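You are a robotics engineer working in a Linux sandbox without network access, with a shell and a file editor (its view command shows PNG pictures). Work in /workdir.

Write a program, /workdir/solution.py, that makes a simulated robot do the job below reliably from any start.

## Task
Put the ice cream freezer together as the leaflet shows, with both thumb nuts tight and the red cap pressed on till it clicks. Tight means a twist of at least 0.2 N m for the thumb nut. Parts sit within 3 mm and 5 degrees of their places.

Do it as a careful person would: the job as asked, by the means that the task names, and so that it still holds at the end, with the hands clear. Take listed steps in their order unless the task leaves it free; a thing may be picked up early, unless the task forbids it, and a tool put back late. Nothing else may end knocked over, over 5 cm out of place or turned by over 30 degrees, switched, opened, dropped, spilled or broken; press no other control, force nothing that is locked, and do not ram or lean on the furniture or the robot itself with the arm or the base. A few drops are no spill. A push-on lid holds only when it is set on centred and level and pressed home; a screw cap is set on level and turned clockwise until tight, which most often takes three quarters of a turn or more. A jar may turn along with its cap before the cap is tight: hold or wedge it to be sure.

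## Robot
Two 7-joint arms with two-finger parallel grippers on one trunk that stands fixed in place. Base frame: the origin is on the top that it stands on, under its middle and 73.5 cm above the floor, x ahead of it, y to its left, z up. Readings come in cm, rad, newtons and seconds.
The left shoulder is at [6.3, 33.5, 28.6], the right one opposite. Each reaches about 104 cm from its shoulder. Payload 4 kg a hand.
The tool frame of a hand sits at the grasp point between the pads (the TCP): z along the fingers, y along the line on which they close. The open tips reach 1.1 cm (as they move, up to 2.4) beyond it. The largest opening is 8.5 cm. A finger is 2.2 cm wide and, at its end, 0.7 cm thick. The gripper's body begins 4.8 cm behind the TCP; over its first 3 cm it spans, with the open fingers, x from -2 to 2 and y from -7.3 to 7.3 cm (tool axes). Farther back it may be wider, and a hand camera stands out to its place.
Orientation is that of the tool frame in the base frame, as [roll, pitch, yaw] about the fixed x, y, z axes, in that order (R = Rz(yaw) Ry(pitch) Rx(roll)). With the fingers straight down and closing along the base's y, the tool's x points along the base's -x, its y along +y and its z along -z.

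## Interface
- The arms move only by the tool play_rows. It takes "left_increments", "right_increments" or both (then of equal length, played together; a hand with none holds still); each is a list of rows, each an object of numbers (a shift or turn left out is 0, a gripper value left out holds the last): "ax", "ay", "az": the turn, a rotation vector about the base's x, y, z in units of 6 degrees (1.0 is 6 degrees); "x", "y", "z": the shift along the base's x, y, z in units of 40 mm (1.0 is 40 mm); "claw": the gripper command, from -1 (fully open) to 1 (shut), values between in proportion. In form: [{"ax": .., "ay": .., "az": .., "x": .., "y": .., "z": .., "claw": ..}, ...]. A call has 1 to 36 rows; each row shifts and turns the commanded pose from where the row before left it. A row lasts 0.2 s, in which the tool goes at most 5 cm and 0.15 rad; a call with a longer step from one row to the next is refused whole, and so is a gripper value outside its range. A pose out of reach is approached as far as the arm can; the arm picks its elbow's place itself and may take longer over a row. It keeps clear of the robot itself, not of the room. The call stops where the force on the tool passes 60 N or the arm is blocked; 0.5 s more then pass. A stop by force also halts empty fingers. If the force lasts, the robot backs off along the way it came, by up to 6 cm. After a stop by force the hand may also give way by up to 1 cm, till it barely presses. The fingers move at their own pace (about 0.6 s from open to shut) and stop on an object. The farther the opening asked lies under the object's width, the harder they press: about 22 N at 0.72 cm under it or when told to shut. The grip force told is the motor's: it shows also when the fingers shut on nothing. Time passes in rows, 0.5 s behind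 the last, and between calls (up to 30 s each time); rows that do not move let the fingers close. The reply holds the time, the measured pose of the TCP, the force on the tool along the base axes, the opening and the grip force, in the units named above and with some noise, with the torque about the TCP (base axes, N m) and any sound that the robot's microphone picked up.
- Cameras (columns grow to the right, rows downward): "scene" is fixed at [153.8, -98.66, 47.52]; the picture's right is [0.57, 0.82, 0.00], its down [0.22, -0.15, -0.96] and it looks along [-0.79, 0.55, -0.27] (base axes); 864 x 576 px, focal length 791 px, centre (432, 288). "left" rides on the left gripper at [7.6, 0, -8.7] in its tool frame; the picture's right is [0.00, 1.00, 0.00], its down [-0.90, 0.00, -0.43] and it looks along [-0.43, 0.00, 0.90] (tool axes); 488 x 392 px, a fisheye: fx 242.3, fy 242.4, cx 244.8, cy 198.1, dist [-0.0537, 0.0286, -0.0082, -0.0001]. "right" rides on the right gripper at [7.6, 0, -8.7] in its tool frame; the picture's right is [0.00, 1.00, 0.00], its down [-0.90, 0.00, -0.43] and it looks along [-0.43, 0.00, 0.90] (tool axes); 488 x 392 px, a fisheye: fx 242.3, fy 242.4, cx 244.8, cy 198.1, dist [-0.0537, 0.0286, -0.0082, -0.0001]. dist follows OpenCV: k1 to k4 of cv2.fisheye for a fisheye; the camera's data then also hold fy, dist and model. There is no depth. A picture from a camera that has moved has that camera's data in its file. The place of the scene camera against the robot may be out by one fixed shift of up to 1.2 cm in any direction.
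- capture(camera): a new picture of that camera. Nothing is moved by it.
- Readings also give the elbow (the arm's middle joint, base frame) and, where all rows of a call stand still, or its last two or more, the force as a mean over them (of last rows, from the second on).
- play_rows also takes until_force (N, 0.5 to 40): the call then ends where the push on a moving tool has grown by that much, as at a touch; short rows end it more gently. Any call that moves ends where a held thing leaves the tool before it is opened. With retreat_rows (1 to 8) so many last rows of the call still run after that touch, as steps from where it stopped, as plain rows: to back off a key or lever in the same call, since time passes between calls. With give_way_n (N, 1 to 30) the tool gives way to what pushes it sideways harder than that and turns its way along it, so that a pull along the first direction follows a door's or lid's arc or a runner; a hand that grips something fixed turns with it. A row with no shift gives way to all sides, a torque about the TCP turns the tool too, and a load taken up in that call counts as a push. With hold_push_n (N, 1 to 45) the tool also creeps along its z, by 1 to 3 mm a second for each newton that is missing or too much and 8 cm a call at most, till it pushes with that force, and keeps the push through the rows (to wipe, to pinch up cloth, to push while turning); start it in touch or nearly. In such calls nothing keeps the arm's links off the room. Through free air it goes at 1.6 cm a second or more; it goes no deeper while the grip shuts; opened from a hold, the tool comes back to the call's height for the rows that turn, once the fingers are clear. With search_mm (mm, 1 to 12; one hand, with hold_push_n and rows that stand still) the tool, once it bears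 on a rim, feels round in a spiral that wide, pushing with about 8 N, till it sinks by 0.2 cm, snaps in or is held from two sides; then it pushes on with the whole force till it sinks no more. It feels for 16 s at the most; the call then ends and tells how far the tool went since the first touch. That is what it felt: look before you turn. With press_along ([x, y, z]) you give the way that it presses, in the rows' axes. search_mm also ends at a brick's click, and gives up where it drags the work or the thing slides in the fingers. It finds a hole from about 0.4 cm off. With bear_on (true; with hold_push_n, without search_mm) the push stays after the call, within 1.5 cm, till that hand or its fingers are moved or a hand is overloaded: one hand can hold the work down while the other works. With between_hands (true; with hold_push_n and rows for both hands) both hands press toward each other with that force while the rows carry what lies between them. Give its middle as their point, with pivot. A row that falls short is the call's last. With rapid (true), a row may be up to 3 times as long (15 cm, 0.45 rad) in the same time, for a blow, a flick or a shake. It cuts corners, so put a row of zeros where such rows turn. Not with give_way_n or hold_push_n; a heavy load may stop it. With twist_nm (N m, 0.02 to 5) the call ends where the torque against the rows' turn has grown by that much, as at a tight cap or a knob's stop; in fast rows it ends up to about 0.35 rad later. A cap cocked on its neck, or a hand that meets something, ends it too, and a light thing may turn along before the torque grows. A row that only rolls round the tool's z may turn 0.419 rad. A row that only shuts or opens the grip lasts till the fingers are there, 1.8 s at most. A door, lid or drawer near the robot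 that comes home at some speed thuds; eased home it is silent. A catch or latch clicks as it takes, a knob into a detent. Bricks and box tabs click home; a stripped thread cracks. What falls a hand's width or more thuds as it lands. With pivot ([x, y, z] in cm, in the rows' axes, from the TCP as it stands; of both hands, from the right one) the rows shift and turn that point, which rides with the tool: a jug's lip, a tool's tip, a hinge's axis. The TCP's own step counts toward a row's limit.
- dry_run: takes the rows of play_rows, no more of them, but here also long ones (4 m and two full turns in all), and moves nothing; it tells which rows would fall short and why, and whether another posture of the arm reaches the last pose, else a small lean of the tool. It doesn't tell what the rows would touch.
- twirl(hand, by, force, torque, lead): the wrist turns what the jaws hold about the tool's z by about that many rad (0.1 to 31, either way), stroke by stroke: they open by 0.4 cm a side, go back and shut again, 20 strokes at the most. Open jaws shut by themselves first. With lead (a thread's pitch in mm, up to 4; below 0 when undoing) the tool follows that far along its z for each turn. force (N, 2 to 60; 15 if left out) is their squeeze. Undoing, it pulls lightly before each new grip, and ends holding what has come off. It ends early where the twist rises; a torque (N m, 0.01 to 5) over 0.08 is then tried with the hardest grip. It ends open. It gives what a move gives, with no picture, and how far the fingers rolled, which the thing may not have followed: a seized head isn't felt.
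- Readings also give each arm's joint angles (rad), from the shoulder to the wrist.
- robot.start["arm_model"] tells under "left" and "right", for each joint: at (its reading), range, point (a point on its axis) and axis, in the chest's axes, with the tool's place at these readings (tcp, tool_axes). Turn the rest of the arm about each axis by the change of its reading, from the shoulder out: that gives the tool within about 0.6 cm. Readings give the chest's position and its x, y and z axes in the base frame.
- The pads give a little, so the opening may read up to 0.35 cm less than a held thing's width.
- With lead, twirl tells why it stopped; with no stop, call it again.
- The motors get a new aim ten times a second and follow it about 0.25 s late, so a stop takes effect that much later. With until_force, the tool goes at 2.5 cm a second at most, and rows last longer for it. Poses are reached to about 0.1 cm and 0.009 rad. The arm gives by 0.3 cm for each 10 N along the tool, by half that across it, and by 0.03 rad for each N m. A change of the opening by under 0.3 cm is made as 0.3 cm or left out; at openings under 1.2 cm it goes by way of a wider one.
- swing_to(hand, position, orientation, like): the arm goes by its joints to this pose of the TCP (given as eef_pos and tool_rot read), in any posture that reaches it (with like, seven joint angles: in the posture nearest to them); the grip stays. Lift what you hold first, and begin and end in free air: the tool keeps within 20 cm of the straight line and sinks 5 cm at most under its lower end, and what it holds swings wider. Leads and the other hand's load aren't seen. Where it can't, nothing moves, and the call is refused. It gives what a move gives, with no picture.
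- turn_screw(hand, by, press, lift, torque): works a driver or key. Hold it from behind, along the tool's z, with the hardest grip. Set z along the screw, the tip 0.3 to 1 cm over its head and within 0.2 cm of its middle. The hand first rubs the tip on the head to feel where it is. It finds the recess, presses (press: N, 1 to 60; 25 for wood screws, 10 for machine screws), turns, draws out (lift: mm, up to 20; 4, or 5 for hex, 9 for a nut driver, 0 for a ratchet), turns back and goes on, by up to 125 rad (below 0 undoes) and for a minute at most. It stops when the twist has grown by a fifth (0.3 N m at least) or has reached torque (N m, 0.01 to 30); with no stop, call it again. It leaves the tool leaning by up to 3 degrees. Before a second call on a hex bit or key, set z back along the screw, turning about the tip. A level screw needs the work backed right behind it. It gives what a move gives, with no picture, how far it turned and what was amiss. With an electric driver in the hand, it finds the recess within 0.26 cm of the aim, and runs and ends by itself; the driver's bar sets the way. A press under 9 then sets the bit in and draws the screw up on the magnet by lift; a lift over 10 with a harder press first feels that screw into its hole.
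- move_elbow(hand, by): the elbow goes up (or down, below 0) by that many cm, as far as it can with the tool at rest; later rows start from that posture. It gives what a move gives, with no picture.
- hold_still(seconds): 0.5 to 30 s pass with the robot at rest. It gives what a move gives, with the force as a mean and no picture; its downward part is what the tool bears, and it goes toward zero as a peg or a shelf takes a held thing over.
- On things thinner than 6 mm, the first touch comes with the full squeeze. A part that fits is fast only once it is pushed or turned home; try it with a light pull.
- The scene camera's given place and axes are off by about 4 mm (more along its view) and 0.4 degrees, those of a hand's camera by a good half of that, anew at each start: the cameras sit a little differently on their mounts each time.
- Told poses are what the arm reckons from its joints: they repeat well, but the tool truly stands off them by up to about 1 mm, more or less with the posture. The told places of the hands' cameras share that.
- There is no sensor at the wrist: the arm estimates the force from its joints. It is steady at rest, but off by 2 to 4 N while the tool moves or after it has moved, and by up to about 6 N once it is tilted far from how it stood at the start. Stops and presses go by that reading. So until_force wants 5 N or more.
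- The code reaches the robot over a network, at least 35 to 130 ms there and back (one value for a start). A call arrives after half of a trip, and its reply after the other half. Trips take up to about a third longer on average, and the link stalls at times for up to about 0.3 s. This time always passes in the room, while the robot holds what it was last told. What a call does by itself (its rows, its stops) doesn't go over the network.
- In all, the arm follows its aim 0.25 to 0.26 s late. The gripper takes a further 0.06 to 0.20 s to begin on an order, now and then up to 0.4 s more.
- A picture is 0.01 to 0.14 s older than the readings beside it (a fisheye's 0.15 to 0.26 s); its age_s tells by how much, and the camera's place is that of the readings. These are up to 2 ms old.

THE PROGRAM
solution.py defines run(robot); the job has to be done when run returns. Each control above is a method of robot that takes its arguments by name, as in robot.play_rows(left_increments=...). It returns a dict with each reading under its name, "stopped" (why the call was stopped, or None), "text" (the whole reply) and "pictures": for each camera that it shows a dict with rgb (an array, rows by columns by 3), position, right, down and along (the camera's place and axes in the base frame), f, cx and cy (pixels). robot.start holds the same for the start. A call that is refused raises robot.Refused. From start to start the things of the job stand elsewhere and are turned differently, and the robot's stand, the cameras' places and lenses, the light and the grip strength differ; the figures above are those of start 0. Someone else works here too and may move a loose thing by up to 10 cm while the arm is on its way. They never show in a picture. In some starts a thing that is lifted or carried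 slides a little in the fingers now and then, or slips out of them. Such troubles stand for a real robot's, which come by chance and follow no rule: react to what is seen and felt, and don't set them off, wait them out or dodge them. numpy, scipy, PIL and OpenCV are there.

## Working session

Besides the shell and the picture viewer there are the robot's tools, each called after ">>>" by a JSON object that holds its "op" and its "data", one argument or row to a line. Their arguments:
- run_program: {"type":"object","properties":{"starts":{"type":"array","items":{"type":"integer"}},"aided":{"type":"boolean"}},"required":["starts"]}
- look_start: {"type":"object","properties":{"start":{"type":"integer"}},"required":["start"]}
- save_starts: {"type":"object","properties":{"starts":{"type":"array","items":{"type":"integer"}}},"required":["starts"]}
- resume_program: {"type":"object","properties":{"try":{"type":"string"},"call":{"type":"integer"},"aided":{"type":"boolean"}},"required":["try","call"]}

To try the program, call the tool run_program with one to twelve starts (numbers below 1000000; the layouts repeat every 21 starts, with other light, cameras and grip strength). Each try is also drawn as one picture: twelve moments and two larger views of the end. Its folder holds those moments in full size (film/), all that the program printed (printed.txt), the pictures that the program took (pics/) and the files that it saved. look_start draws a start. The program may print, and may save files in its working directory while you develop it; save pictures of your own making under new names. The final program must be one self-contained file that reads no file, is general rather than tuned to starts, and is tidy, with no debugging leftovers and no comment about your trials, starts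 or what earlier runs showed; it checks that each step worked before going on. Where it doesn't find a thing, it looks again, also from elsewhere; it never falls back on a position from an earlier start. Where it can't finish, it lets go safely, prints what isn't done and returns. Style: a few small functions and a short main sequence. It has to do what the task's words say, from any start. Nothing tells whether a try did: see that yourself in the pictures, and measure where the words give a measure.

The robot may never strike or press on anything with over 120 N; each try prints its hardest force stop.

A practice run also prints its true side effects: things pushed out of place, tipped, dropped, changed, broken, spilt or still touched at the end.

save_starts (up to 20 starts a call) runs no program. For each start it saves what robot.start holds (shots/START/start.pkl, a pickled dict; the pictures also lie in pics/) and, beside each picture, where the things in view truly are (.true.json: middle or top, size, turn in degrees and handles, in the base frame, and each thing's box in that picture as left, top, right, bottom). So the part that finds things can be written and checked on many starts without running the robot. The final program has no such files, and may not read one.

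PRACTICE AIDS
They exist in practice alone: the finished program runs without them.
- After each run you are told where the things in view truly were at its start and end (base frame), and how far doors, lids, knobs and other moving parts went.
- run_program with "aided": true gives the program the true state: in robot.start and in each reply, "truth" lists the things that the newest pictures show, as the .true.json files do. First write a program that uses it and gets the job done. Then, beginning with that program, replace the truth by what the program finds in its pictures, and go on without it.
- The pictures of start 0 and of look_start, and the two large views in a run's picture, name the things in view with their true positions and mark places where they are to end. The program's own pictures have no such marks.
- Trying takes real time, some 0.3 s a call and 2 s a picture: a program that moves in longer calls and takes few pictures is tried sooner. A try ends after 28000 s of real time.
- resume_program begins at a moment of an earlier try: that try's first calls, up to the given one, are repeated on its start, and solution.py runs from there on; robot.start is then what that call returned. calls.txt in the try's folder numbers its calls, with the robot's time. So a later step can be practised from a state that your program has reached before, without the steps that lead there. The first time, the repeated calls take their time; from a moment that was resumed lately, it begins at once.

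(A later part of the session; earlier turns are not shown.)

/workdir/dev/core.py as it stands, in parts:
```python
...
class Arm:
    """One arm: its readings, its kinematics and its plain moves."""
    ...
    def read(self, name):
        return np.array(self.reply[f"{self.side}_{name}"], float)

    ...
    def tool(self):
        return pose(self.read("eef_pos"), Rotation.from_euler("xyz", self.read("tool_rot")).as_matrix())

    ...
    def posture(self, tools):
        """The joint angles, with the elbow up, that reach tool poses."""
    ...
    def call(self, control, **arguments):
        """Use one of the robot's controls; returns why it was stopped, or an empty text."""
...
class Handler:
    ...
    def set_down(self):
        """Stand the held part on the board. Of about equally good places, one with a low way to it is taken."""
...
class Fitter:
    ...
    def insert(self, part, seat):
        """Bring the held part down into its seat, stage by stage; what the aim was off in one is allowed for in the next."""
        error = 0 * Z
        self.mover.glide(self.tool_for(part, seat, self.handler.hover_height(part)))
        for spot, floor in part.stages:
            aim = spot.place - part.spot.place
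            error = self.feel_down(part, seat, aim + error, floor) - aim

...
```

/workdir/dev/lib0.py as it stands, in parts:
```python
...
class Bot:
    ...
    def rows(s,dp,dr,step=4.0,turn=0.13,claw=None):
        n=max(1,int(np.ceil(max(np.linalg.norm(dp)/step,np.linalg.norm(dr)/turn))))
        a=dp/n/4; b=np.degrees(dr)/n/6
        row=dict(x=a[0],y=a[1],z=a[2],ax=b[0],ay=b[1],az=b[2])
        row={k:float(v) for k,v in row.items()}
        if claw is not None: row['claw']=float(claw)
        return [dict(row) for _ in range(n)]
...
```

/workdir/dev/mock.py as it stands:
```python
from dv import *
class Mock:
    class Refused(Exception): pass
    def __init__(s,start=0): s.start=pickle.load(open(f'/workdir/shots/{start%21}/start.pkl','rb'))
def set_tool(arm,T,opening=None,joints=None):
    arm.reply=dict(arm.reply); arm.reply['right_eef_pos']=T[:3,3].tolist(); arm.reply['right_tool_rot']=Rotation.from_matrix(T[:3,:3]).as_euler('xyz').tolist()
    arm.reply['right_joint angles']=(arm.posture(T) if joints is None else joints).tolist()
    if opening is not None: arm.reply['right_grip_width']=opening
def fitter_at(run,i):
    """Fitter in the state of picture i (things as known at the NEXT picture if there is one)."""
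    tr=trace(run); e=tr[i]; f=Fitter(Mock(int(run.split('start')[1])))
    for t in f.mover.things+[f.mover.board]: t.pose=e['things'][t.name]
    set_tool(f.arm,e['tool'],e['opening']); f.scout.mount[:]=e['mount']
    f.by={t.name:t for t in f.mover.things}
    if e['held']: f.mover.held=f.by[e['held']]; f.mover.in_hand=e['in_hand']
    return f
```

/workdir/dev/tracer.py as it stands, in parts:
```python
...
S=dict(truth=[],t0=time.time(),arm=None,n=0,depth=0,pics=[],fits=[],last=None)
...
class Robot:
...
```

>>> {"op": "run_program", "data": {
  "starts": [42,43,44,45,46,48,49,50,51,52,53,54],
  "aided": true
}}

```text
start 42: the program ran to its end; ended at 1666 s after 576 calls; force stops 0; side effects: none; picture: runs/035_start42/film.png
truly, at the start (base frame, cm): pine freezer tub middle [51.0, -17.0, 10.0], turned 0.0 degrees; cream can middle [31.0, -12.5, 7.3], turned 179.0 degrees; dasher middle [19.3, -13.5, 10.3], turned 28.0 degrees; can lid middle [19.0, -30.6, 2.4], turned -67.0 degrees; top bridge middle [75.2, -21.8, 2.3], turned -21.0 degrees; freezer crank middle [89.8, -37.0, 1.6], turned 66.0 degrees; thumb nut middle [37.9, -37.4, 2.0], turned -167.0 degrees; thumb nut middle [79.1, -37.0, 2.0], turned -47.0 degrees; crank cap middle [33.2, -28.8, 2.1], turned -40.0 degrees; leaflet middle [64.3, 14.0, 13.3], turned -12.0 degrees; blue pastry board middle [51.0, -21.0, 0.6], turned 0.0 degrees; green cutting board middle [51.0, -11.5, -14.5], turned 0.0 degrees
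truly, at the end (base frame, cm): pine freezer tub middle [49.9, -16.8, 10.0], turned 2.0 degrees; cream can middle [50.0, -16.8, 8.7], turned 131.0 degrees; dasher middle [50.0, -16.9, 12.1], turned 3.0 degrees; can lid middle [50.0, -16.9, 15.2], turned -53.0 degrees; top bridge middle [49.9, -16.9, 17.5], turned 2.0 degrees; freezer crank middle [66.9, -16.7, 2.5], turned 145.0 degrees; thumb nut middle [59.7, -16.4, 18.1], turned -151.0 degrees; thumb nut middle [40.0, -17.2, 18.1], turned -10.0 degrees; crank cap middle [33.2, -28.8, 2.1], turned -40.0 degrees; mill crank middle [43.0, 45.9, 39.7], turned to 0.0 degrees (shut 0.0, open 360.0); blue pastry board middle [51.0, -21.0, 0.6], turned 0.0 degrees; leaflet middle [64.3, 14.0, 13.3], turned -12.0 degrees; hand coffee mill middle [43.0, 52.0, 26.5], turned -90.0 degrees; green cutting board middle [51.0, -11.5, -14.5], turned 0.0 degrees
truly, parts that move: mill crank turns from 0 (shut) to 360 (open) degrees: 0 at the start, 0 to 0 on the way, 0 at the end; grounds drawer slides from 0 (shut) to 80 (open) mm: -0 at the start, -0 to -0 on the way, -0 at the end
d: stopped in row 5 (right hand): the force on the tool changed by as much as was asked; the commanded pose now lies on the row's line, as far along as the tool got; trying again
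crank: the arm was stopped: stopped in row 5 (right hand): the force on the tool changed by as much as was asked; the commanded pose now lies on the row's line, as far along as the tool got; trying again
crank: the arm was stopped: stopped in row 5 (right hand): the force on the tool changed by as much as was asked; the commanded pose now lies on the row's line, as far along as the tool got; trying again
crank: the arm was stopped: stopped in row 5 (right hand): the force on the tool changed by as much as was asked; the commanded pose now lies on the row's line, as far along as the tool got; trying again
crank: the arm was stopped: stopped in row 5 (right hand): the force on the tool changed by as much as was asked; the commanded pose now lies on the row's line, as far along as the tool got; trying again
crank: the arm was stopped: stopped in row 5 (right hand): the force on the tool changed by as much as was asked; the commanded pose now lies on the row's line, as far along as the tool got; trying again
crank: the arm was stopped: stopped in row 5 (right hand): the force on the tool changed by as much as was asked; the commanded pose now lies on the row's line, as far along as the tool got; trying again
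crank: the arm was stopped: stopped in row 5 (right hand): the force on the tool changed by as much as was asked; the commanded pose now lies on the row's line, as far along as the tool got; trying again
crank: the arm was stopped: stopped in row 5 (right hand): the force on the tool changed by as much as was asked; the commanded pose now lies on the row's line, as far along as the tool got; trying again
crank: the arm was stopped: stopped in row 5 (right hand): the force on the tool changed by as much as was asked; the commanded pose now lies on the row's line, as far along as the tool got; trying again
crank: the arm was stopped: stopped in row 5 (right hand): the force on the tool changed by as much as was asked; the commanded pose now lies on the row's line, as far along as the tool got; trying again
crank: the arm was stopped: stopped in row 5 (right hand): the force on the tool changed by as much as was asked; the commanded pose now lies on the row's line, as far along as the tool got; trying again
Stopped, as all tries with the crank went wrong. Not fitted: crank, red cap.

start 43: the program ran to its end; ended at 1974 s after 740 calls; force stops 0; side effects: none; picture: runs/035_start43/film.png
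truly, at the start (base frame, cm): pine freezer tub middle [48.1, -16.5, 10.0], turned 0.0 degrees; cream can middle [29.5, -10.2, 7.3], turned 97.0 degrees; dasher middle [-3.3, -15.8, 2.0], turned 100.0 degrees; can lid middle [19.2, -31.0, 2.4], turned 0.0 degrees; top bridge middle [71.9, -23.9, 2.3], turned 0.0 degrees; freezer crank middle [71.5, -31.8, 4.1], turned -54.0 degrees; thumb nut middle [44.0, -33.1, 2.0], turned 119.0 degrees; thumb nut middle [50.6, -34.7, 2.0], turned 66.0 degrees; crank cap middle [57.4, -28.9, 2.1], turned 67.0 degrees; leaflet middle [69.3, 13.1, 13.3], turned -4.0 degrees
truly, at the end (base frame, cm): pine freezer tub middle [47.6, -16.6, 10.0], turned -2.0 degrees; cream can middle [47.6, -16.7, 8.7], turned 52.0 degrees; dasher middle [47.6, -16.7, 12.1], turned -2.0 degrees; can lid middle [47.6, -16.7, 15.2], turned 21.0 degrees; top bridge middle [47.6, -16.6, 17.5], turned -2.0 degrees; freezer crank middle [50.9, -16.8, 21.3], turned -2.0 degrees; thumb nut middle [37.7, -16.2, 18.1], turned 178.0 degrees; thumb nut middle [57.5, -17.0, 18.1], turned 21.0 degrees; crank cap middle [47.6, -16.7, 21.2], turned 91.0 degrees; mill crank middle [33.0, 45.9, 39.7], turned to 0.0 degrees (shut 0.0, open 360.0); blue pastry board middle [48.1, -20.5, 0.6], turned 0.0 degrees; hand coffee mill middle [33.0, 52.0, 26.5], turned -90.0 degrees; grounds drawer middle [30.8, 52.0, 19.8], slid to -0.0 (shut 0.0, open 8.0); mortar middle [61.0, 49.0, 20.3], turned 90.0 degrees; leaflet middle [69.3, 13.1, 13.3], turned -4.0 degrees
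truly, parts that move: mill crank turns from 0 (shut) to 360 (open) degrees: 0 at the start, 0 to 0 on the way, 0 at the end; grounds drawer slides from 0 (shut) to 80 (open) mm: -0 at the start, -0 to -0 on the way, -0 at the end
dasher: it slipped out of the fingers; trying again
first thumb nut: it slipped out of the fingers; trying again
second thumb nut: it slipped out of the fingers; trying again
The freezer is put together.

start 44: the program ran to its end; ended at 1818 s after 670 calls; force stops 0; side effects: none; picture: runs/035_start44/film.png
truly, at the start (base frame, cm): pine freezer tub middle [50.0, -15.7, 10.0], turned 0.0 degrees; cream can middle [30.3, -15.9, 7.3], turned -87.0 degrees; dasher middle [0.2, -13.7, 2.0], turned 98.0 degrees; can lid middle [54.1, -34.3, 2.4], turned -43.0 degrees; top bridge middle [73.8, -23.2, 2.3], turned 0.0 degrees; freezer crank middle [73.0, -14.1, 4.1], turned -81.0 degrees; thumb nut middle [87.2, -27.6, 1.0], turned -2.0 degrees; thumb nut middle [39.0, -35.6, 2.0], turned -13.0 degrees; crank cap middle [34.8, -30.0, 2.1], turned 54.0 degrees; blue pastry board middle [50.0, -19.7, 0.6], turned 0.0 degrees; leaflet middle [79.4, 13.0, 13.3], turned 7.0 degrees
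truly, at the end (base frame, cm): pine freezer tub middle [50.1, -15.6, 10.0], turned 0.0 degrees; cream can middle [50.1, -15.5, 8.7], turned -129.0 degrees; can lid middle [50.2, -15.5, 15.2], turned -27.0 degrees; top bridge middle [50.2, -15.5, 17.5], turned 0.0 degrees; freezer crank middle [47.0, -15.5, 21.3], turned 179.0 degrees; thumb nut middle [40.2, -15.6, 18.1], turned 102.0 degrees; thumb nut middle [60.0, -15.6, 18.1], turned -11.0 degrees; crank cap middle [50.3, -15.5, 21.2], turned 132.0 degrees; mill crank middle [43.0, 45.9, 39.7], turned to 0.0 degrees (shut 0.0, open 360.0); blue pastry board middle [50.0, -19.6, 0.6], turned 0.0 degrees; hand coffee mill middle [43.0, 52.0, 26.5], turned -90.0 degrees; grounds drawer middle [40.7, 52.0, 19.8], slid to -0.0 (shut 0.0, open 8.0)
truly, parts that move: mill crank turns from 0 (shut) to 360 (open) degrees: 0 at the start, 0 to 0 on the way, 0 at the end; grounds drawer slides from 0 (shut) to 80 (open) mm: -0 at the start, -0 to -0 on the way, -0 at the end
can: it is no longer where it was; trying again
The freezer is put together.

start 45: the program ran to its end; ended at 310 s after 128 calls; force stops 0; side effects: none; picture: runs/035_start45/film.png
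truly, at the start (base frame, cm): pine freezer tub middle [48.6, -24.1, 10.0], turned 83.0 degrees; cream can middle [32.2, -10.1, 7.3], turned -3.0 degrees; dasher middle [1.5, -22.3, 2.0], turned -93.0 degrees; can lid middle [22.0, -31.3, 2.4], turned 0.0 degrees; top bridge middle [74.8, -18.5, 2.3], turned -143.0 degrees; freezer crank middle [64.9, -34.3, 4.1], turned -132.0 degrees; thumb nut middle [81.5, -38.6, 1.1], turned -46.0 degrees; thumb nut middle [90.3, -33.1, 0.8], turned -143.0 degrees; crank cap middle [32.6, -27.4, 2.1], turned -179.0 degrees; blue pastry board middle [51.0, -21.0, 0.6], turned 0.0 degrees
truly, at the end (base frame, cm): pine freezer tub middle [48.6, -24.1, 10.0], turned 83.0 degrees; cream can middle [48.5, -24.1, 8.7], turned -43.0 degrees; dasher middle [27.2, -14.7, 10.3], turned -148.0 degrees; can lid middle [22.0, -31.3, 2.4], turned 0.0 degrees; top bridge middle [74.8, -18.5, 2.3], turned -143.0 degrees; freezer crank middle [64.9, -34.3, 4.1], turned -132.0 degrees; thumb nut middle [81.5, -38.6, 1.1], turned -46.0 degrees; thumb nut middle [90.3, -33.1, 0.8], turned -143.0 degrees; crank cap middle [32.6, -27.4, 2.1], turned -179.0 degrees; mill crank middle [43.0, 45.9, 39.7], turned to 0.0 degrees (shut 0.0, open 360.0); blue pastry board middle [51.0, -21.0, 0.6], turned 0.0 degrees; hand coffee mill middle [43.0, 52.0, 26.5], turned -90.0 degrees; grounds drawer middle [40.7, 52.0, 19.8], slid to -0.0 (shut 0.0, open 8.0); green cutting board middle [51.0, -11.5, -14.5], turned 0.0 degrees
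truly, parts that move: mill crank turns from 0 (shut) to 360 (open) degrees: 0 at the start, 0 to 0 on the way, 0 at the end; grounds drawer slides from 0 (shut) to 80 (open) mm: -0 at the start, -0 to -0 on the way, -0 at the end
dasher: there is no free way for the arm; trying again
dasher: there is no free way for the arm; trying again
dasher: there is no free way for the arm; trying again
dasher: there is no free way for the arm; trying again
dasher: there is no free way for the arm; trying again
dasher: there is no free way for the arm; trying again
dasher: there is no free way for the arm; trying again
dasher: there is no free way for the arm; trying again
dasher: there is no free way for the arm; trying again
dasher: there is no free way for the arm; trying again
dasher: there is no free way for the arm; trying again
dasher: there is no free way for the arm; trying again
dasher: there is no free way for the arm; trying again
dasher: there is no free way for the arm; trying again
dasher: there is no free way for the arm; trying again
dasher: there is no free way for the arm; trying again
dasher: there is no free way for the arm; trying again
dasher: there is no free way for the arm; trying again
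dasher: there is no free way for the arm; trying again
Stopped, as all tries with the dasher went wrong. Not fitted: dasher, lid, bridge, first thumb nut, second thumb nut, crank, red cap.

start 46: the program ran to its end; ended at 2029 s after 742 calls; force stops 0; side effects: none; picture: runs/035_start46/film.png
truly, at the start (base frame, cm): pine freezer tub middle [52.9, -14.6, 10.0], turned 1.0 degrees; cream can middle [49.5, -29.1, 7.3], turned -88.0 degrees; dasher middle [27.7, -17.2, 10.3], turned -52.0 degrees; can lid middle [20.2, -33.3, 2.2], turned -142.0 degrees; top bridge middle [76.8, -21.8, 2.3], turned 1.0 degrees; freezer crank middle [91.7, -31.2, 1.8], turned 54.0 degrees; thumb nut middle [74.0, -36.4, 1.3], turned 87.0 degrees; thumb nut middle [57.9, -34.1, 2.0], turned -108.0 degrees; crank cap middle [37.8, -25.5, 2.1], turned -174.0 degrees; leaflet middle [74.3, 16.3, 13.3], turned 7.0 degrees; blue pastry board middle [52.9, -18.6, 0.6], turned 1.0 degrees; mill crank middle [43.0, 45.9, 39.7], turned to 0.0 degrees (shut 0.0, open 360.0)
truly, at the end (base frame, cm): pine freezer tub middle [52.8, -14.9, 10.0], turned -4.0 degrees; cream can middle [52.9, -14.9, 8.7], turned -104.0 degrees; dasher middle [53.0, -15.0, 12.1], turned -7.0 degrees; can lid middle [52.9, -14.9, 15.2], turned -145.0 degrees; top bridge middle [52.9, -14.9, 17.5], turned -4.0 degrees; freezer crank middle [56.2, -15.3, 21.3], turned -7.0 degrees; thumb nut middle [42.9, -14.2, 18.1], turned 159.0 degrees; thumb nut middle [62.7, -15.6, 18.1], turned -107.0 degrees; crank cap middle [53.0, -15.0, 21.2], turned -151.0 degrees; mill crank middle [43.0, 45.9, 39.7], turned to 0.0 degrees (shut 0.0, open 360.0); blue pastry board middle [53.0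, -18.6, 0.6], turned 1.0 degrees; hand coffee mill middle [43.0, 52.0, 26.5], turned -90.0 degrees; grounds drawer middle [40.7, 52.0, 19.8], slid to -0.0 (shut 0.0, open 8.0); leaflet middle [74.3, 16.3, 13.3], turned 7.0 degrees
truly, parts that move: mill crank turns from 0 (shut) to 360 (open) degrees: 0 at the start, 0 to 0 on the way, 0 at the end; grounds drawer slides from 0 (shut) to 80 (open) mm: -0 at the start, -0 to -0 on the way, -0 at the end
second thumb nut: there is no free way for the arm; trying again
second thumb nut: there is no free way for the arm; trying again
second thumb nut: there is no free way for the arm; trying again
second thumb nut: there is no free way for the arm; trying again
second thumb nut: there is no free way for the arm; trying again
second thumb nut: it slipped out of the fingers; trying again
second thumb nut: it slipped out of the fingers; trying again
crank: there is no free way for the arm; trying again
The freezer is put together.

start 48: the program ran to its end; ended at 2223 s after 822 calls; force stops 0; side effects: none; picture: runs/035_start48/film.png
truly, at the start (base frame, cm): pine freezer tub middle [50.4, -16.6, 10.0], turned -2.0 degrees; cream can middle [31.3, -19.3, 7.3], turned -2.0 degrees; dasher middle [29.7, -6.3, 10.3], turned 171.0 degrees; can lid middle [10.7, -16.0, 1.8], turned -120.0 degrees; top bridge middle [75.5, -24.9, 2.3], turned 161.0 degrees; freezer crank middle [90.5, -35.4, 1.3], turned -79.0 degrees; thumb nut middle [65.8, -36.8, 2.0], turned 51.0 degrees; thumb nut middle [51.2, -38.2, 1.2], turned 130.0 degrees; crank cap middle [45.5, -31.0, 2.1], turned 74.0 degrees; leaflet middle [75.0, 12.9, 13.3], turned 1.0 degrees; blue pastry board middle [50.3, -20.5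, 0.6], turned -2.0 degrees; mill crank middle [43.0, 45.9, 39.7], turned to 0.0 degrees (shut 0.0, open 360.0)
truly, at the end (base frame, cm): pine freezer tub middle [48.7, -16.7, 10.0], turned -9.0 degrees; cream can middle [48.8, -16.8, 8.7], turned -48.0 degrees; dasher middle [48.8, -16.8, 12.1], turned 171.0 degrees; can lid middle [48.9, -16.8, 15.2], turned -121.0 degrees; top bridge middle [48.8, -16.8, 17.5], turned 171.0 degrees; freezer crank middle [52.0, -17.3, 21.3], turned -9.0 degrees; thumb nut middle [58.5, -18.1, 18.1], turned 45.0 degrees; thumb nut middle [38.9, -15.2, 18.1], turned -164.0 degrees; crank cap middle [48.8, -16.8, 21.2], turned -121.0 degrees; mill crank middle [43.0, 45.9, 39.7], turned to 0.0 degrees (shut 0.0, open 360.0); blue pastry board middle [50.3, -20.5, 0.6], turned -2.0 degrees; hand coffee mill middle [43.0, 52.0, 26.5], turned -90.0 degrees
truly, parts that move: mill crank turns from 0 (shut) to 360 (open) degrees: 0 at the start, 0 to 0 on the way, 0 at the end; grounds drawer slides from 0 (shut) to 80 (open) mm: -0 at the start, -0 to -0 on the way, -0 at the end
lid: it slipped out of the fingers; trying again
first thumb nut: it slipped out of the fingers; trying again
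crank: there is no free way for the arm; trying again
crank: there is no free way for the arm; trying again
crank: there is no free way for the arm; trying again
crank: the arm was stopped: stopped in row 3 (right hand): the force on the tool changed by as much as was asked; the commanded pose now lies on the row's line, as far along as the tool got; trying again
crank: there is no free way for the arm; trying again
crank: it slipped out of the fingers; trying again
crank: the tub was not where it had been; trying again
red cap: it slipped out of the fingers; trying again
The freezer is put together.

start 49: the program ran to its end; ended at 1657 s after 636 calls; force stops 0; side effects: none; picture: runs/035_start49/film.png
truly, at the start (base frame, cm): pine freezer tub middle [49.9, -19.5, 10.0], turned -88.0 degrees; cream can middle [32.5, -20.7, 7.3], turned -3.0 degrees; dasher middle [18.3, -14.9, 10.3], turned -79.0 degrees; can lid middle [24.3, -34.5, 2.4], turned -22.0 degrees; top bridge middle [83.6, -24.3, 2.3], turned -27.0 degrees; freezer crank middle [81.2, -36.1, 4.1], turned 65.0 degrees; thumb nut middle [72.0, -14.6, 2.0], turned 10.0 degrees; thumb nut middle [45.8, -36.0, 2.0], turned 50.0 degrees; crank cap middle [32.8, -29.3, 2.1], turned -7.0 degrees; blue pastry board middle [49.1, -21.0, 0.6], turned -2.0 degrees; leaflet middle [73.6, 14.3, 13.3], turned 10.0 degrees
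truly, at the end (base frame, cm): pine freezer tub middle [49.6, -19.9, 10.0], turned -89.0 degrees; cream can middle [49.7, -20.0, 8.7], turned -28.0 degrees; dasher middle [49.7, -20.1, 12.1], turned -89.0 degrees; can lid middle [49.7, -20.0, 15.2], turned 66.0 degrees; top bridge middle [49.7, -20.0, 17.5], turned -89.0 degrees; freezer crank middle [49.7, -16.8, 21.3], turned 91.0 degrees; thumb nut middle [49.8, -29.8, 18.1], turned -14.0 degrees; thumb nut middle [49.5, -10.0, 18.1], turned 58.0 degrees; crank cap middle [49.7, -20.1, 21.2], turned 60.0 degrees; mill crank middle [43.0, 45.9, 39.7], turned to 0.0 degrees (shut 0.0, open 360.0); blue pastry board middle [49.1, -21.0, 0.6], turned -2.0 degrees; hand coffee mill middle [43.0, 52.0, 26.5], turned -90.0 degrees; grounds drawer middle [40.8, 52.0, 19.8], slid to -0.0 (shut 0.0, open 8.0)
truly, parts that move: mill crank turns from 0 (shut) to 360 (open) degrees: 0 at the start, 0 to 0 on the way, 0 at the end; grounds drawer slides from 0 (shut) to 80 (open) mm: -0 at the start, -0 to -0 on the way, -0 at the end
The freezer is put together.

start 50: the program ran to its end; ended at 1702 s after 613 calls; force stops 0; side effects: none; picture: runs/035_start50/film.png
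truly, at the start (base frame, cm): pine freezer tub middle [52.3, -17.4, 10.0], turned 0.0 degrees; cream can middle [33.4, -18.0, 7.3], turned 90.0 degrees; dasher middle [19.5, -17.3, 10.3], turned 154.0 degrees; can lid middle [17.6, -34.5, 2.2], turned -102.0 degrees; top bridge middle [87.9, -26.3, 2.3], turned 88.0 degrees; freezer crank middle [71.6, -37.4, 4.1], turned 6.0 degrees; thumb nut middle [76.2, -31.5, 2.0], turned -169.0 degrees; thumb nut middle [73.7, -19.6, 2.0], turned 37.0 degrees; crank cap middle [42.7, -28.3, 2.1], turned 170.0 degrees; leaflet middle [75.8, 12.8, 13.3], turned -1.0 degrees; blue pastry board middle [52.3, -21.4, 0.6], turned 0.0 degrees; mill crank middle [43.0, 45.9, 39.7], turned to 0.0 degrees (shut 0.0, open 360.0)
truly, at the end (base frame, cm): pine freezer tub middle [52.1, -17.2, 10.0], turned -1.0 degrees; cream can middle [52.2, -17.3, 8.7], turned 55.0 degrees; dasher middle [52.3, -17.2, 12.1], turned 180.0 degrees; can lid middle [52.2, -17.3, 15.2], turned 57.0 degrees; top bridge middle [52.2, -17.2, 17.5], turned 179.0 degrees; freezer crank middle [55.5, -17.2, 21.3], turned 0.0 degrees; thumb nut middle [42.2, -17.0, 18.1], turned 173.0 degrees; thumb nut middle [62.0, -17.4, 18.1], turned 34.0 degrees; crank cap middle [52.3, -17.2, 21.2], turned -102.0 degrees; mill crank middle [43.0, 45.9, 39.7], turned to 0.0 degrees (shut 0.0, open 360.0); blue pastry board middle [52.3, -21.4, 0.6], turned 0.0 degrees; hand coffee mill middle [43.0, 52.0, 26.5], turned -90.0 degrees; leaflet middle [75.8, 12.8, 13.3], turned -1.0 degrees
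truly, parts that move: mill crank turns from 0 (shut) to 360 (open) degrees: 0 at the start, 0 to 0 on the way, 0 at the end; grounds drawer slides from 0 (shut) to 80 (open) mm: -0 at the start, -0 to -0 on the way, -0 at the end
bridge: there is no free way for the arm; trying again
The freezer is put together.

start 51: the program ran to its end; ended at 1661 s after 650 calls; force stops 0; side effects: none; picture: runs/035_start51/film.png
truly, at the start (base frame, cm): pine freezer tub middle [51.2, -17.1, 10.0], turned 0.0 degrees; cream can middle [32.2, -20.7, 7.3], turned 0.0 degrees; dasher middle [29.6, -9.6, 10.3], turned -29.0 degrees; can lid middle [30.9, -32.6, 2.4], turned 75.0 degrees; top bridge middle [76.8, -19.6, 2.3], turned 170.0 degrees; freezer crank middle [77.9, -31.7, 4.1], turned -134.0 degrees; thumb nut middle [48.4, -36.9, 2.0], turned 162.0 degrees; thumb nut middle [63.3, -34.7, 2.0], turned 159.0 degrees; crank cap middle [40.1, -28.6, 2.1], turned -119.0 degrees; leaflet middle [75.1, 11.9, 13.3], turned 1.0 degrees; blue pastry board middle [51.2, -21.1, 0.6], turned 0.0 degrees
truly, at the end (base frame, cm): pine freezer tub middle [50.5, -16.6, 10.0], turned -1.0 degrees; cream can middle [50.5, -16.5, 8.7], turned -43.0 degrees; dasher middle [50.6, -16.5, 12.1], turned -3.0 degrees; can lid middle [50.5, -16.5, 15.2], turned 22.0 degrees; top bridge middle [50.6, -16.5, 17.5], turned 179.0 degrees; freezer crank middle [47.4, -16.3, 21.3], turned 177.0 degrees; thumb nut middle [40.6, -16.4, 18.1], turned 175.0 degrees; thumb nut middle [60.4, -16.8, 18.1], turned 169.0 degrees; crank cap middle [50.6, -16.5, 21.2], turned -86.0 degrees; blue pastry board middle [51.2, -21.1, 0.6], turned 0.0 degrees; hand coffee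 mill middle [43.0, 52.0, 26.5], turned -90.0 degrees
truly, parts that move: mill crank turns from 0 (shut) to 360 (open) degrees: 0 at the start, 0 to 0 on the way, 0 at the end; grounds drawer slides from 0 (shut) to 80 (open) mm: -0 at the start, -0 to -0 on the way, -0 at the end
lid: the fingers did not close on it as they should; trying again
The freezer is put together.

start 52: the program ran to its end; ended at 1813 s after 678 calls; force stops 0; side effects: none; picture: runs/035_start52/film.png
truly, at the start (base frame, cm): pine freezer tub middle [55.2, -17.3, 10.0], turned 2.0 degrees; cream can middle [36.6, -30.1, 7.3], turned -28.0 degrees; dasher middle [24.2, -14.9, 10.3], turned 163.0 degrees; can lid middle [18.1, -32.5, 2.1], turned 99.0 degrees; top bridge middle [84.6, -16.1, 2.3], turned 23.0 degrees; freezer crank middle [87.7, -31.3, 4.1], turned -91.0 degrees; thumb nut middle [64.4, -34.8, 2.0], turned 60.0 degrees; thumb nut middle [75.9, -36.4, 2.0], turned -13.0 degrees; crank cap middle [52.6, -28.9, 2.1], turned 38.0 degrees; blue pastry board middle [55.3, -21.3, 0.6], turned 2.0 degrees; leaflet middle [70.2, 14.5, 13.3], turned -12.0 degrees
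truly, at the end (base frame, cm): pine freezer tub middle [54.5, -17.1, 10.0], turned -1.0 degrees; cream can middle [54.4, -17.1, 8.7], turned -52.0 degrees; dasher middle [54.5, -17.1, 12.1], turned 179.0 degrees; can lid middle [54.5, -17.1, 15.2], turned 19.0 degrees; top bridge middle [54.6, -17.2, 17.5], turned -1.0 degrees; freezer crank middle [57.8, -17.1, 21.3], turned -1.0 degrees; thumb nut middle [44.6, -16.9, 18.1], turned 48.0 degrees; thumb nut middle [64.4, -17.4, 18.1], turned -11.0 degrees; crank cap middle [54.6, -17.1, 21.2], turned 24.0 degrees; mill crank middle [43.0, 45.9, 39.7], turned to 0.0 degrees (shut 0.0, open 360.0); blue pastry board middle [55.3, -21.3, 0.6], turned 2.0 degrees; hand coffee mill middle [43.0, 52.0, 26.5], turned -90.0 degrees; grounds drawer middle [40.7, 52.0, 19.8], slid to -0.0 (shut 0.0, open 8.0); leaflet middle [70.2, 14.5, 13.3], turned -12.0 degrees
truly, parts that move: mill crank turns from 0 (shut) to 360 (open) degrees: 0 at the start, 0 to 0 on the way, 0 at the end; grounds drawer slides from 0 (shut) to 80 (open) mm: -0 at the start, -0 to -0 on the way, -0 at the end
The freezer is put together.

start 53: the program ran to its end; ended at 1579 s after 583 calls; force stops 0; side effects: none; picture: runs/035_start53/film.png
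truly, at the start (base frame, cm): pine freezer tub middle [50.6, -16.6, 10.0], turned -1.0 degrees; cream can middle [31.5, -19.7, 7.3], turned -1.0 degrees; dasher middle [15.4, -9.8, 10.3], turned -52.0 degrees; can lid middle [23.2, -33.4, 2.4], turned 46.0 degrees; top bridge middle [87.6, -30.6, 2.2], turned -7.0 degrees; freezer crank middle [48.6, -35.5, 4.1], turned 99.0 degrees; thumb nut middle [74.5, -18.4, 2.0], turned -58.0 degrees; thumb nut middle [80.4, -17.3, 2.0], turned 70.0 degrees; crank cap middle [34.6, -10.4, 2.1], turned 3.0 degrees; leaflet middle [73.0, 15.3, 13.3], turned -4.0 degrees; mill crank middle [43.0, 45.9, 39.7], turned to 0.0 degrees (shut 0.0, open 360.0); blue pastry board middle [50.5, -20.6, 0.6], turned -1.0 degrees
truly, at the end (base frame, cm): pine freezer tub middle [50.4, -16.7, 10.0], turned -2.0 degrees; cream can middle [50.6, -16.8, 8.7], turned -52.0 degrees; dasher middle [50.6, -16.9, 12.1], turned 178.0 degrees; can lid middle [50.6, -16.8, 15.2], turned 43.0 degrees; top bridge middle [50.5, -16.8, 17.5], turned -2.0 degrees; freezer crank middle [47.4, -16.8, 21.3], turned 178.0 degrees; thumb nut middle [60.3, -17.0, 18.1], turned -72.0 degrees; thumb nut middle [40.5, -16.4, 18.1], turned 97.0 degrees; crank cap middle [50.6, -16.9, 21.2], turned 5.0 degrees; mill crank middle [43.0, 45.9, 39.7], turned to 0.0 degrees (shut 0.0, open 360.0); blue pastry board middle [50.5, -20.6, 0.6], turned -1.0 degrees; hand coffee mill middle [43.0, 52.0, 26.5], turned -90.0 degrees; grounds drawer middle [40.8, 52.0, 19.8], slid to -0.0 (shut 0.0, open 8.0)
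truly, parts that move: mill crank turns from 0 (shut) to 360 (open) degrees: 0 at the start, 0 to 0 on the way, 0 at the end; grounds drawer slides from 0 (shut) to 80 (open) mm: -0 at the start, -0 to -0 on the way, -0 at the end
bridge: it slipped out of the fingers; trying again
The freezer is put together.

start 54: the program ran to its end; ended at 1649 s after 623 calls; force stops 0; side effects: none; picture: runs/035_start54/film.png
truly, at the start (base frame, cm): pine freezer tub middle [47.6, -14.4, 10.0], turned 92.0 degrees; cream can middle [29.7, -20.4, 7.3], turned 1.0 degrees; dasher middle [24.2, -9.6, 10.3], turned 73.0 degrees; can lid middle [11.2, -20.2, 2.1], turned 91.0 degrees; top bridge middle [69.7, -19.4, 2.3], turned -156.0 degrees; freezer crank middle [74.6, -31.5, 4.1], turned 89.0 degrees; thumb nut middle [51.4, -35.8, 2.0], turned 148.0 degrees; thumb nut middle [42.8, -34.5, 2.0], turned -114.0 degrees; crank cap middle [36.1, -31.3, 2.1], turned -93.0 degrees; leaflet middle [68.8, 13.7, 13.3], turned -13.0 degrees; blue pastry board middle [48.7, -20.5, 0.6], turned 1.0 degrees
truly, at the end (base frame, cm): pine freezer tub middle [47.5, -14.5, 10.0], turned 90.0 degrees; cream can middle [47.6, -14.5, 8.7], turned -25.0 degrees; dasher middle [47.5, -14.6, 12.1], turned 90.0 degrees; can lid middle [47.5, -14.5, 15.2], turned 129.0 degrees; top bridge middle [47.5, -14.5, 17.5], turned -89.0 degrees; freezer crank middle [47.5, -11.4, 21.3], turned 90.0 degrees; thumb nut middle [47.5, -4.6, 18.1], turned 147.0 degrees; thumb nut middle [47.5, -24.4, 18.1], turned -122.0 degrees; crank cap middle [47.5, -14.6, 21.2], turned -85.0 degrees; mill crank middle [38.0, 45.9, 39.7], turned to 0.0 degrees (shut 0.0, open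 360.0); blue pastry board middle [48.7, -20.5, 0.6], turned 1.0 degrees; hand coffee mill middle [38.0, 52.0, 26.5], turned -90.0 degrees; mortar middle [66.0, 49.0, 20.3], turned 90.0 degrees
truly, parts that move: mill crank turns from 0 (shut) to 360 (open) degrees: 0 at the start, 0 to 0 on the way, 0 at the end; grounds drawer slides from 0 (shut) to 80 (open) mm: -0 at the start, -0 to -0 on the way, -0 at the end
lid: it slipped out of the fingers; trying again
second thumb nut: it slipped out of the fingers; trying again
The freezer is put together.
```

```bash
cd /workdir && grep -n "fit crank" runs/035_start42/log.txt; awk '/> fit crank/{f=1} f' runs/035_start42/log.txt | cut -c1-200 | head -60
```

```text
218:[1473.9 1351 #505]  > fit crank
[1473.9 1351 #505]  > fit crank
[1473.9 1351 #505]   > locate crank
[1500.6 1366 #514]    search q 0.72 fit 0.77/28 p102-104 crank [ 90.04 -36.97   1.69] tilt 90.6 yaw 67.4 | err [-0.06 -0.07 -0.01] true tilt 90 yaw 68.0
[1500.6 1366 #514]   choose_grasp (np.int64(2464), False) cost 8.4 lean 135 tool tilt 45 q [ 0.2  1.3  0.   0.8  0.9  0.6 -1.1]
[1500.6 1366 #514]   > pick crank
[1524.7 1376 #522]    track True fit 0.79/1 p105 crank [ 89.99 -36.92   1.69] tilt 90.6 yaw 67.3 | err [-0.11 -0.02 -0.01] true tilt 90 yaw 68.0
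[1530.0 1378 #524]    lower short [0.03 0.04 0.11] F [1.8 0.8 2.5]
[1533.7 1381 #528]    gauge_load fits [0.71 0.72 0.72] p106 in hand [-3.62  6.18 -0.57] z [40.5 -0.1] crank [ 90.   -36.86   4.68] tilt 90.5 yaw 67.2 | err [-0.   -0.06 -0.02] true tilt 90 yaw 67.0
[1540.2 1385 #530]   pick opening 2.28
[1540.2 1385 #530]   > set_down
[1559.6 1401 #533]    !  set_down the arm was stopped: stopped in row 19 (right hand): the force on the tool changed by as much as was asked; the commanded pose now lies on the row's line, as far alon
[1559.6 1401 #533]   > get_clear
[1561.4 1402 #534]    > set_down
[1564.8 1406 #535]     !  set_down the arm was stopped: stopped in row 5 (right hand): the force on the tool changed by as much as was asked; the commanded pose now lies on the row's line, as far alon
[1564.8 1406 #535]    !  get_clear the arm was stopped: stopped in row 5 (right hand): the force on the tool changed by as much as was asked; the commanded pose now lies on the row's line, as far alon
[1564.8 1406 #535]   > get_clear
[1566.6 1408 #536]    > set_down
[1570.0 1411 #537]     !  set_down the arm was stopped: stopped in row 5 (right hand): the force on the tool changed by as much as was asked; the commanded pose now lies on the row's line, as far alon
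[1570.0 1411 #537]    !  get_clear the arm was stopped: stopped in row 5 (right hand): the force on the tool changed by as much as was asked; the commanded pose now lies on the row's line, as far alon
[1570.0 1411 #537]   > get_clear
[1571.8 1413 #538]    > set_down
[1575.1 1416 #539]     !  set_down the arm was stopped: stopped in row 5 (right hand): the force on the tool changed by as much as was asked; the commanded pose now lies on the row's line, as far alon
[1575.1 1416 #539]    !  get_clear the arm was stopped: stopped in row 5 (right hand): the force on the tool changed by as much as was asked; the commanded pose now lies on the row's line, as far alon
[1575.1 1416 #539]   > get_clear
[1576.9 1417 #540]    > set_down
[1580.1 1421 #541]     !  set_down the arm was stopped: stopped in row 5 (right hand): the force on the tool changed by as much as was asked; the commanded pose now lies on the row's line, as far alon
[1580.1 1421 #541]    !  get_clear the arm was stopped: stopped in row 5 (right hand): the force on the tool changed by as much as was asked; the commanded pose now lies on the row's line, as far alon
[1580.1 1421 #541]   > get_clear
[1581.9 1422 #542]    > set_down
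[1585.2 1426 #543]     !  set_down the arm was stopped: stopped in row 5 (right hand): the force on the tool changed by as much as was asked; the commanded pose now lies on the row's line, as far alon
[1585.2 1426 #543]    !  get_clear the arm was stopped: stopped in row 5 (right hand): the force on the tool changed by as much as was asked; the commanded pose now lies on the row's line, as far alon
[1585.2 1426 #543]   > get_clear
[1587.0 1428 #544]    > set_down
[1590.3 1431 #545]     !  set_down the arm was stopped: stopped in row 5 (right hand): the force on the tool changed by as much as was asked; the commanded pose now lies on the row's line, as far alon
[1590.3 1431 #545]    !  get_clear the arm was stopped: stopped in row 5 (right hand): the force on the tool changed by as much as was asked; the commanded pose now lies on the row's line, as far alon
[1590.3 1431 #545]   > get_clear
[1592.1 1433 #546]    > set_down
[1595.3 1436 #547]     !  set_down the arm was stopped: stopped in row 5 (right hand): the force on the tool changed by as much as was asked; the commanded pose now lies on the row's line, as far alon
[1595.3 1436 #547]    !  get_clear the arm was stopped: stopped in row 5 (right hand): the force on the tool changed by as much as was asked; the commanded pose now lies on the row's line, as far alon
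[1595.3 1436 #547]   > get_clear
[1597.1 1438 #548]    > set_down
[1600.4 1441 #549]     !  set_down the arm was stopped: stopped in row 5 (right hand): the force on the tool changed by as much as was asked; the commanded pose now lies on the row's line, as far alon
[1600.4 1441 #549]    !  get_clear the arm was stopped: stopped in row 5 (right hand): the force on the tool changed by as much as was asked; the commanded pose now lies on the row's line, as far alon
[1600.4 1441 #549]   > get_clear
[1602.2 1442 #550]    > set_down
[1605.6 1445 #551]     !  set_down the arm was stopped: stopped in row 5 (right hand): the force on the tool changed by as much as was asked; the commanded pose now lies on the row's line, as far alon
[1605.6 1445 #551]    !  get_clear the arm was stopped: stopped in row 5 (right hand): the force on the tool changed by as much as was asked; the commanded pose now lies on the row's line, as far alon
[1605.6 1445 #551]   > get_clear
[1607.4 1447 #552]    > set_down
[1610.6 1450 #553]     !  set_down the arm was stopped: stopped in row 5 (right hand): the force on the tool changed by as much as was asked; the commanded pose now lies on the row's line, as far alon
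[1610.6 1450 #553]    !  get_clear the arm was stopped: stopped in row 5 (right hand): the force on the tool changed by as much as was asked; the commanded pose now lies on the row's line, as far alon
[1610.6 1450 #553]   > get_clear
[1612.4 1451 #554]    > set_down
[1615.7 1455 #555]     !  set_down the arm was stopped: stopped in row 5 (right hand): the force on the tool changed by as much as was asked; the commanded pose now lies on the row's line, as far alon
[1615.7 1455 #555]    !  get_clear the arm was stopped: stopped in row 5 (right hand): the force on the tool changed by as much as was asked; the commanded pose now lies on the row's line, as far alon
[1615.7 1455 #555]   > get_clear
[1617.5 1456 #556]    > set_down
[1620.8 1459 #557]     !  set_down the arm was stopped: stopped in row 5 (right hand): the force on the tool changed by as much as was asked; the commanded pose now lies on the row's line, as far alon
[1620.8 1459 #557]    !  get_clear the arm was stopped: stopped in row 5 (right hand): the force on the tool changed by as much as was asked; the commanded pose now lies on the row's line, as far alon
[1620.8 1459 #557]   > get_clear
```

```bash
cd /workdir && awk '/> fit dasher/{f=1} f' runs/035_start45/log.txt | cut -c1-220 | head -40
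```

```text
[ 202.7  499 #85]  > fit dasher
[ 202.7  499 #85]   > locate dasher
[ 242.5  520 #103]    search q 0.63 fit 0.66/28 p21-23 dasher [  1.56 -22.34   1.98] tilt 100.1 yaw -93.0 | err [ 0.06 -0.04 -0.02] true tilt 100 yaw -93.0
[ 242.5  520 #103]   choose_grasp (np.int64(6954), False) cost 5.4 lean 60 tool tilt 41 q [2.6 0.8 0.  2.3 0.3 0.8 0.2]
[ 242.5  520 #103]   > pick dasher
[ 266.5  528 #111]    track True fit 0.62/1 p24 dasher [  1.45 -22.3    1.97] tilt 100.2 yaw -93.0 | err [-0.05 -0.   -0.03] true tilt 100 yaw -93.0
[ 271.6  529 #113]    lower short [-0.08 -0.01 -0.01] F [-0.7 -0.9  1.2]
[ 275.4  534 #117]    gauge_load fits [0.43 0.46 0.51] p25 in hand [-10.27   0.05   8.02] z [49.78 -0.28] dasher [  1.43 -22.32   4.97] tilt 100.2 yaw -92.6 | err [-0.07  0.08 -0.03] true tilt 99 yaw -93.0
[ 280.5  537 #118]   pick opening 1.09
[ 280.5  537 #118]   > set_down
[ 292.2  545 #121]    follow [[12.0, -16.0, 20.0], [30.0, -16.0, 27.0], [30.0, -16.0, 18.0]]
[ 299.9  548 #122]    lower short [-0.03 -0.01  0.23] F [-0.2 -0.3  3.7] part at [ 27.96 -15.02   1.35]
[ 302.9  550 #124]   > locate dasher
[ 302.9  550 #124]    !  locate there is no free way for the arm
[ 302.9  550 #124]   > get_clear
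[ 306.5  551 #126]   > locate dasher
[ 306.5  552 #126]    !  locate there is no free way for the arm
[ 306.5  552 #126]   > get_clear
[ 309.9  553 #128]   > locate dasher
[ 309.9  553 #128]    !  locate there is no free way for the arm
[ 309.9  553 #128]   > get_clear
[ 309.9  553 #128]   > locate dasher
[ 309.9  554 #128]    !  locate there is no free way for the arm
[ 309.9  554 #128]   > get_clear
[ 309.9  554 #128]   > locate dasher
[ 309.9  556 #128]    !  locate there is no free way for the arm
[ 309.9  556 #128]   > get_clear
[ 309.9  556 #128]   > locate dasher
[ 309.9  557 #128]    !  locate there is no free way for the arm
[ 309.9  557 #128]   > get_clear
[ 309.9  557 #128]   > locate dasher
[ 309.9  558 #128]    !  locate there is no free way for the arm
[ 309.9  558 #128]   > get_clear
[ 309.9  558 #128]   > locate dasher
[ 309.9  559 #128]    !  locate there is no free way for the arm
[ 309.9  559 #128]   > get_clear
[ 309.9  559 #128]   > locate dasher
[ 309.9  560 #128]    !  locate there is no free way for the arm
[ 309.9  560 #128]   > get_clear
[ 309.9  560 #128]   > locate dasher
```

```bash
cd /workdir && ls runs/035_start42 runs/035_start42/film; sed -n '528,540p' runs/035_start42/calls.txt | cut -c1-260; for s in 46 48 50; do echo == $s; grep -n -B7 -m1 "no free way" runs/035_start$s/log.txt | cut -c1-190; done
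```

```text
runs/035_start42:
calls.txt
film
film.png
log.txt
pics
printed.txt
solution.py
trace.pkl

runs/035_start42/film:
00_0s.png
01_47s.png
02_126s.png
03_176s.png
04_255s.png
05_361s.png
06_507s.png
07_709s.png
08_1009s.png
09_1193s.png
10_1453s.png
11_1666s.png
528 1533.8 s capture
529 1538.1 s play_rows
530 1540.2 s play_rows
531 1546.9 s play_rows
532 1551.7 s play_rows
533 1559.6 s play_rows
534 1561.4 s play_rows
535 1564.8 s play_rows
536 1566.6 s play_rows
537 1570.0 s play_rows
538 1571.8 s play_rows
539 1575.1 s play_rows
540 1576.9 s play_rows
== 46
182-[1088.1 1094 #416]    lower short [ 0.01 -0.01 -0.05] F [0.8 1.8 0.3]
183-[1092.3 1097 #420]    gauge_load fits [0.52 0.49 0.52] p86 in hand [-1.   -0.05  2.92] z [49.48  3.5 ] second thumb nut [ 73.92 -36.5    4.25] tilt 90.1 yaw -4.7 | err [ 0.02 -0.1  -0.05
184-[1099.0 1101 #422]   pick opening 2.69
185-[1099.0 1101 #422]   > set_down
186-[1106.4 1107 #423]    follow [[72.0, -14.0, 8.0]]
187-[1113.8 1112 #424]    lower short [-0.04 -0.08  0.  ] F [1.5 1.  1.8] part at [ 73.07 -12.74   1.26]
188-[1117.4 1113 #426]   > locate second thumb nut
189:[1117.4 1117 #426]    !  locate there is no free way for the arm
== 48
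200-[1383.0 1290 #468]    lower short [0.04 0.01 0.11] F [-0.5  0.2 -0.1]
201-[1387.1 1294 #472]    gauge_load fits [0.61 0.63 0.68] p90 in hand [-3.57 -6.24  0.28] z [49.62  0.44] crank [ 90.44 -35.63   4.31] tilt 84.8 yaw -79.4 | err [-0.06 -0.13  0.01] true til
202-[1393.1 1297 #473]   pick opening 2.27
203-[1393.1 1297 #473]   > set_down
204-[1404.2 1304 #476]    follow [[73.0, -24.0, 17.0], [73.0, -15.0, 19.0], [73.0, -15.0, 10.0]]
205-[1411.6 1307 #477]    lower short [-0.02  0.1   0.1 ] F [1.6 1.8 3.3] part at [ 67.06 -13.22   2.04]
206-[1415.0 1309 #479]   > locate crank
207:[1415.0 1310 #479]    !  locate there is no free way for the arm
== 50
105-[ 619.1  702 #267]    lower short [-0.02  0.08  0.08] F [ 0.1  0.8 -1. ]
106-[ 623.7  707 #271]    gauge_load fits [0.63 0.65 0.69] p52 in hand [-0.98  0.09  3.79] z [28.68  0.01] bridge [ 87.95 -26.32   5.13] tilt 0.1 yaw 88.1 | err [ 0.05 -0.12 -0.07] true tilt
107-[ 628.1  710 #272]   pick opening 2.96
108-[ 628.1  710 #272]   > set_down
109-[ 651.0  725 #276]    follow [[72.0, -23.0, 28.0], [33.0, -19.0, 28.0], [30.0, -16.0, 9.0]]
110-[ 658.5  730 #277]    lower short [-0.01  0.1  -0.01] F [ 0.4 -0.1  2. ] part at [ 29.49 -15.33   1.12]
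111-[ 661.7  731 #279]   > locate bridge
112:[ 661.7  732 #279]    !  locate there is no free way for the arm
```

View /workdir/runs/035_start42/film.png

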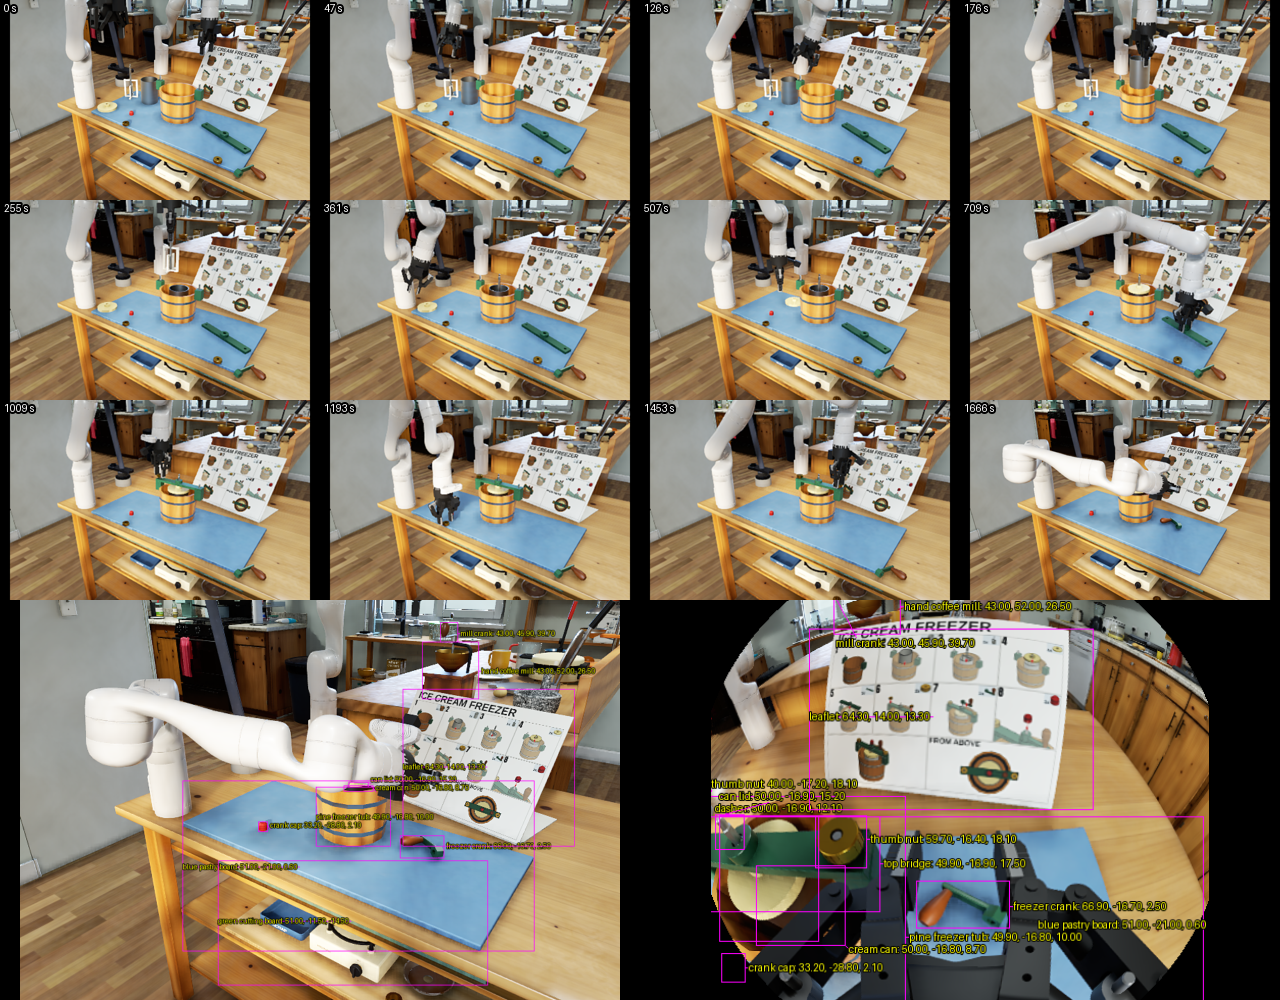

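```bash
cd /workdir && cat > dev/probe.py <<'E'
"""Helpers for resume_program: a Fitter in the state of a traced picture, on the real robot."""
from mock import *
import tracer
def live(robot,run,i):
    f=fitter_at(run,i); r=tracer.Robot(robot); tracer.S['arm']=f.arm
    f.arm.robot=r; f.arm.reply=robot.start
    return f
def state(f,tag=''):
    a=f.arm; print(tag,'at',a.tool[:3,3].round(1),'q',a.read('joint angles'),'model',a.posture(a.tool),'elbow',a.read('elbow').round(0),'F',a.read('contact_force'))
E
cat > solution.py <<'E'
import sys; sys.path.insert(0,'/workdir/dev')
from probe import *
def run(robot):
    f=live(robot,'035_start42',106); state(f,'start')
    play=Arm.play
    def play2(self,rows,**o):
        for k in range(0,len(rows),6):
            s=play(self,rows[k:k+6],**o); state(f,s[:20])
            if s: return s
        print('-'); return ''
    Arm.play=play2
    try: f.handler.set_down()
    except Trouble as e: print(str(e)[:60])
    print(f.arm.call('move_elbow',hand='right',by=40)); state(f,'elbow')
E
cd dev && python - <<'E'
from mock import *
f=fitter_at('035_start42',106); print(f.arm.limits.T)
E
```

```text
[[-3.05 -2.2  -3.05  0.03 -3.05 -2.04 -3.05]
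 [ 3.05  2.2   3.05  2.53  3.05  2.04  3.05]]
```

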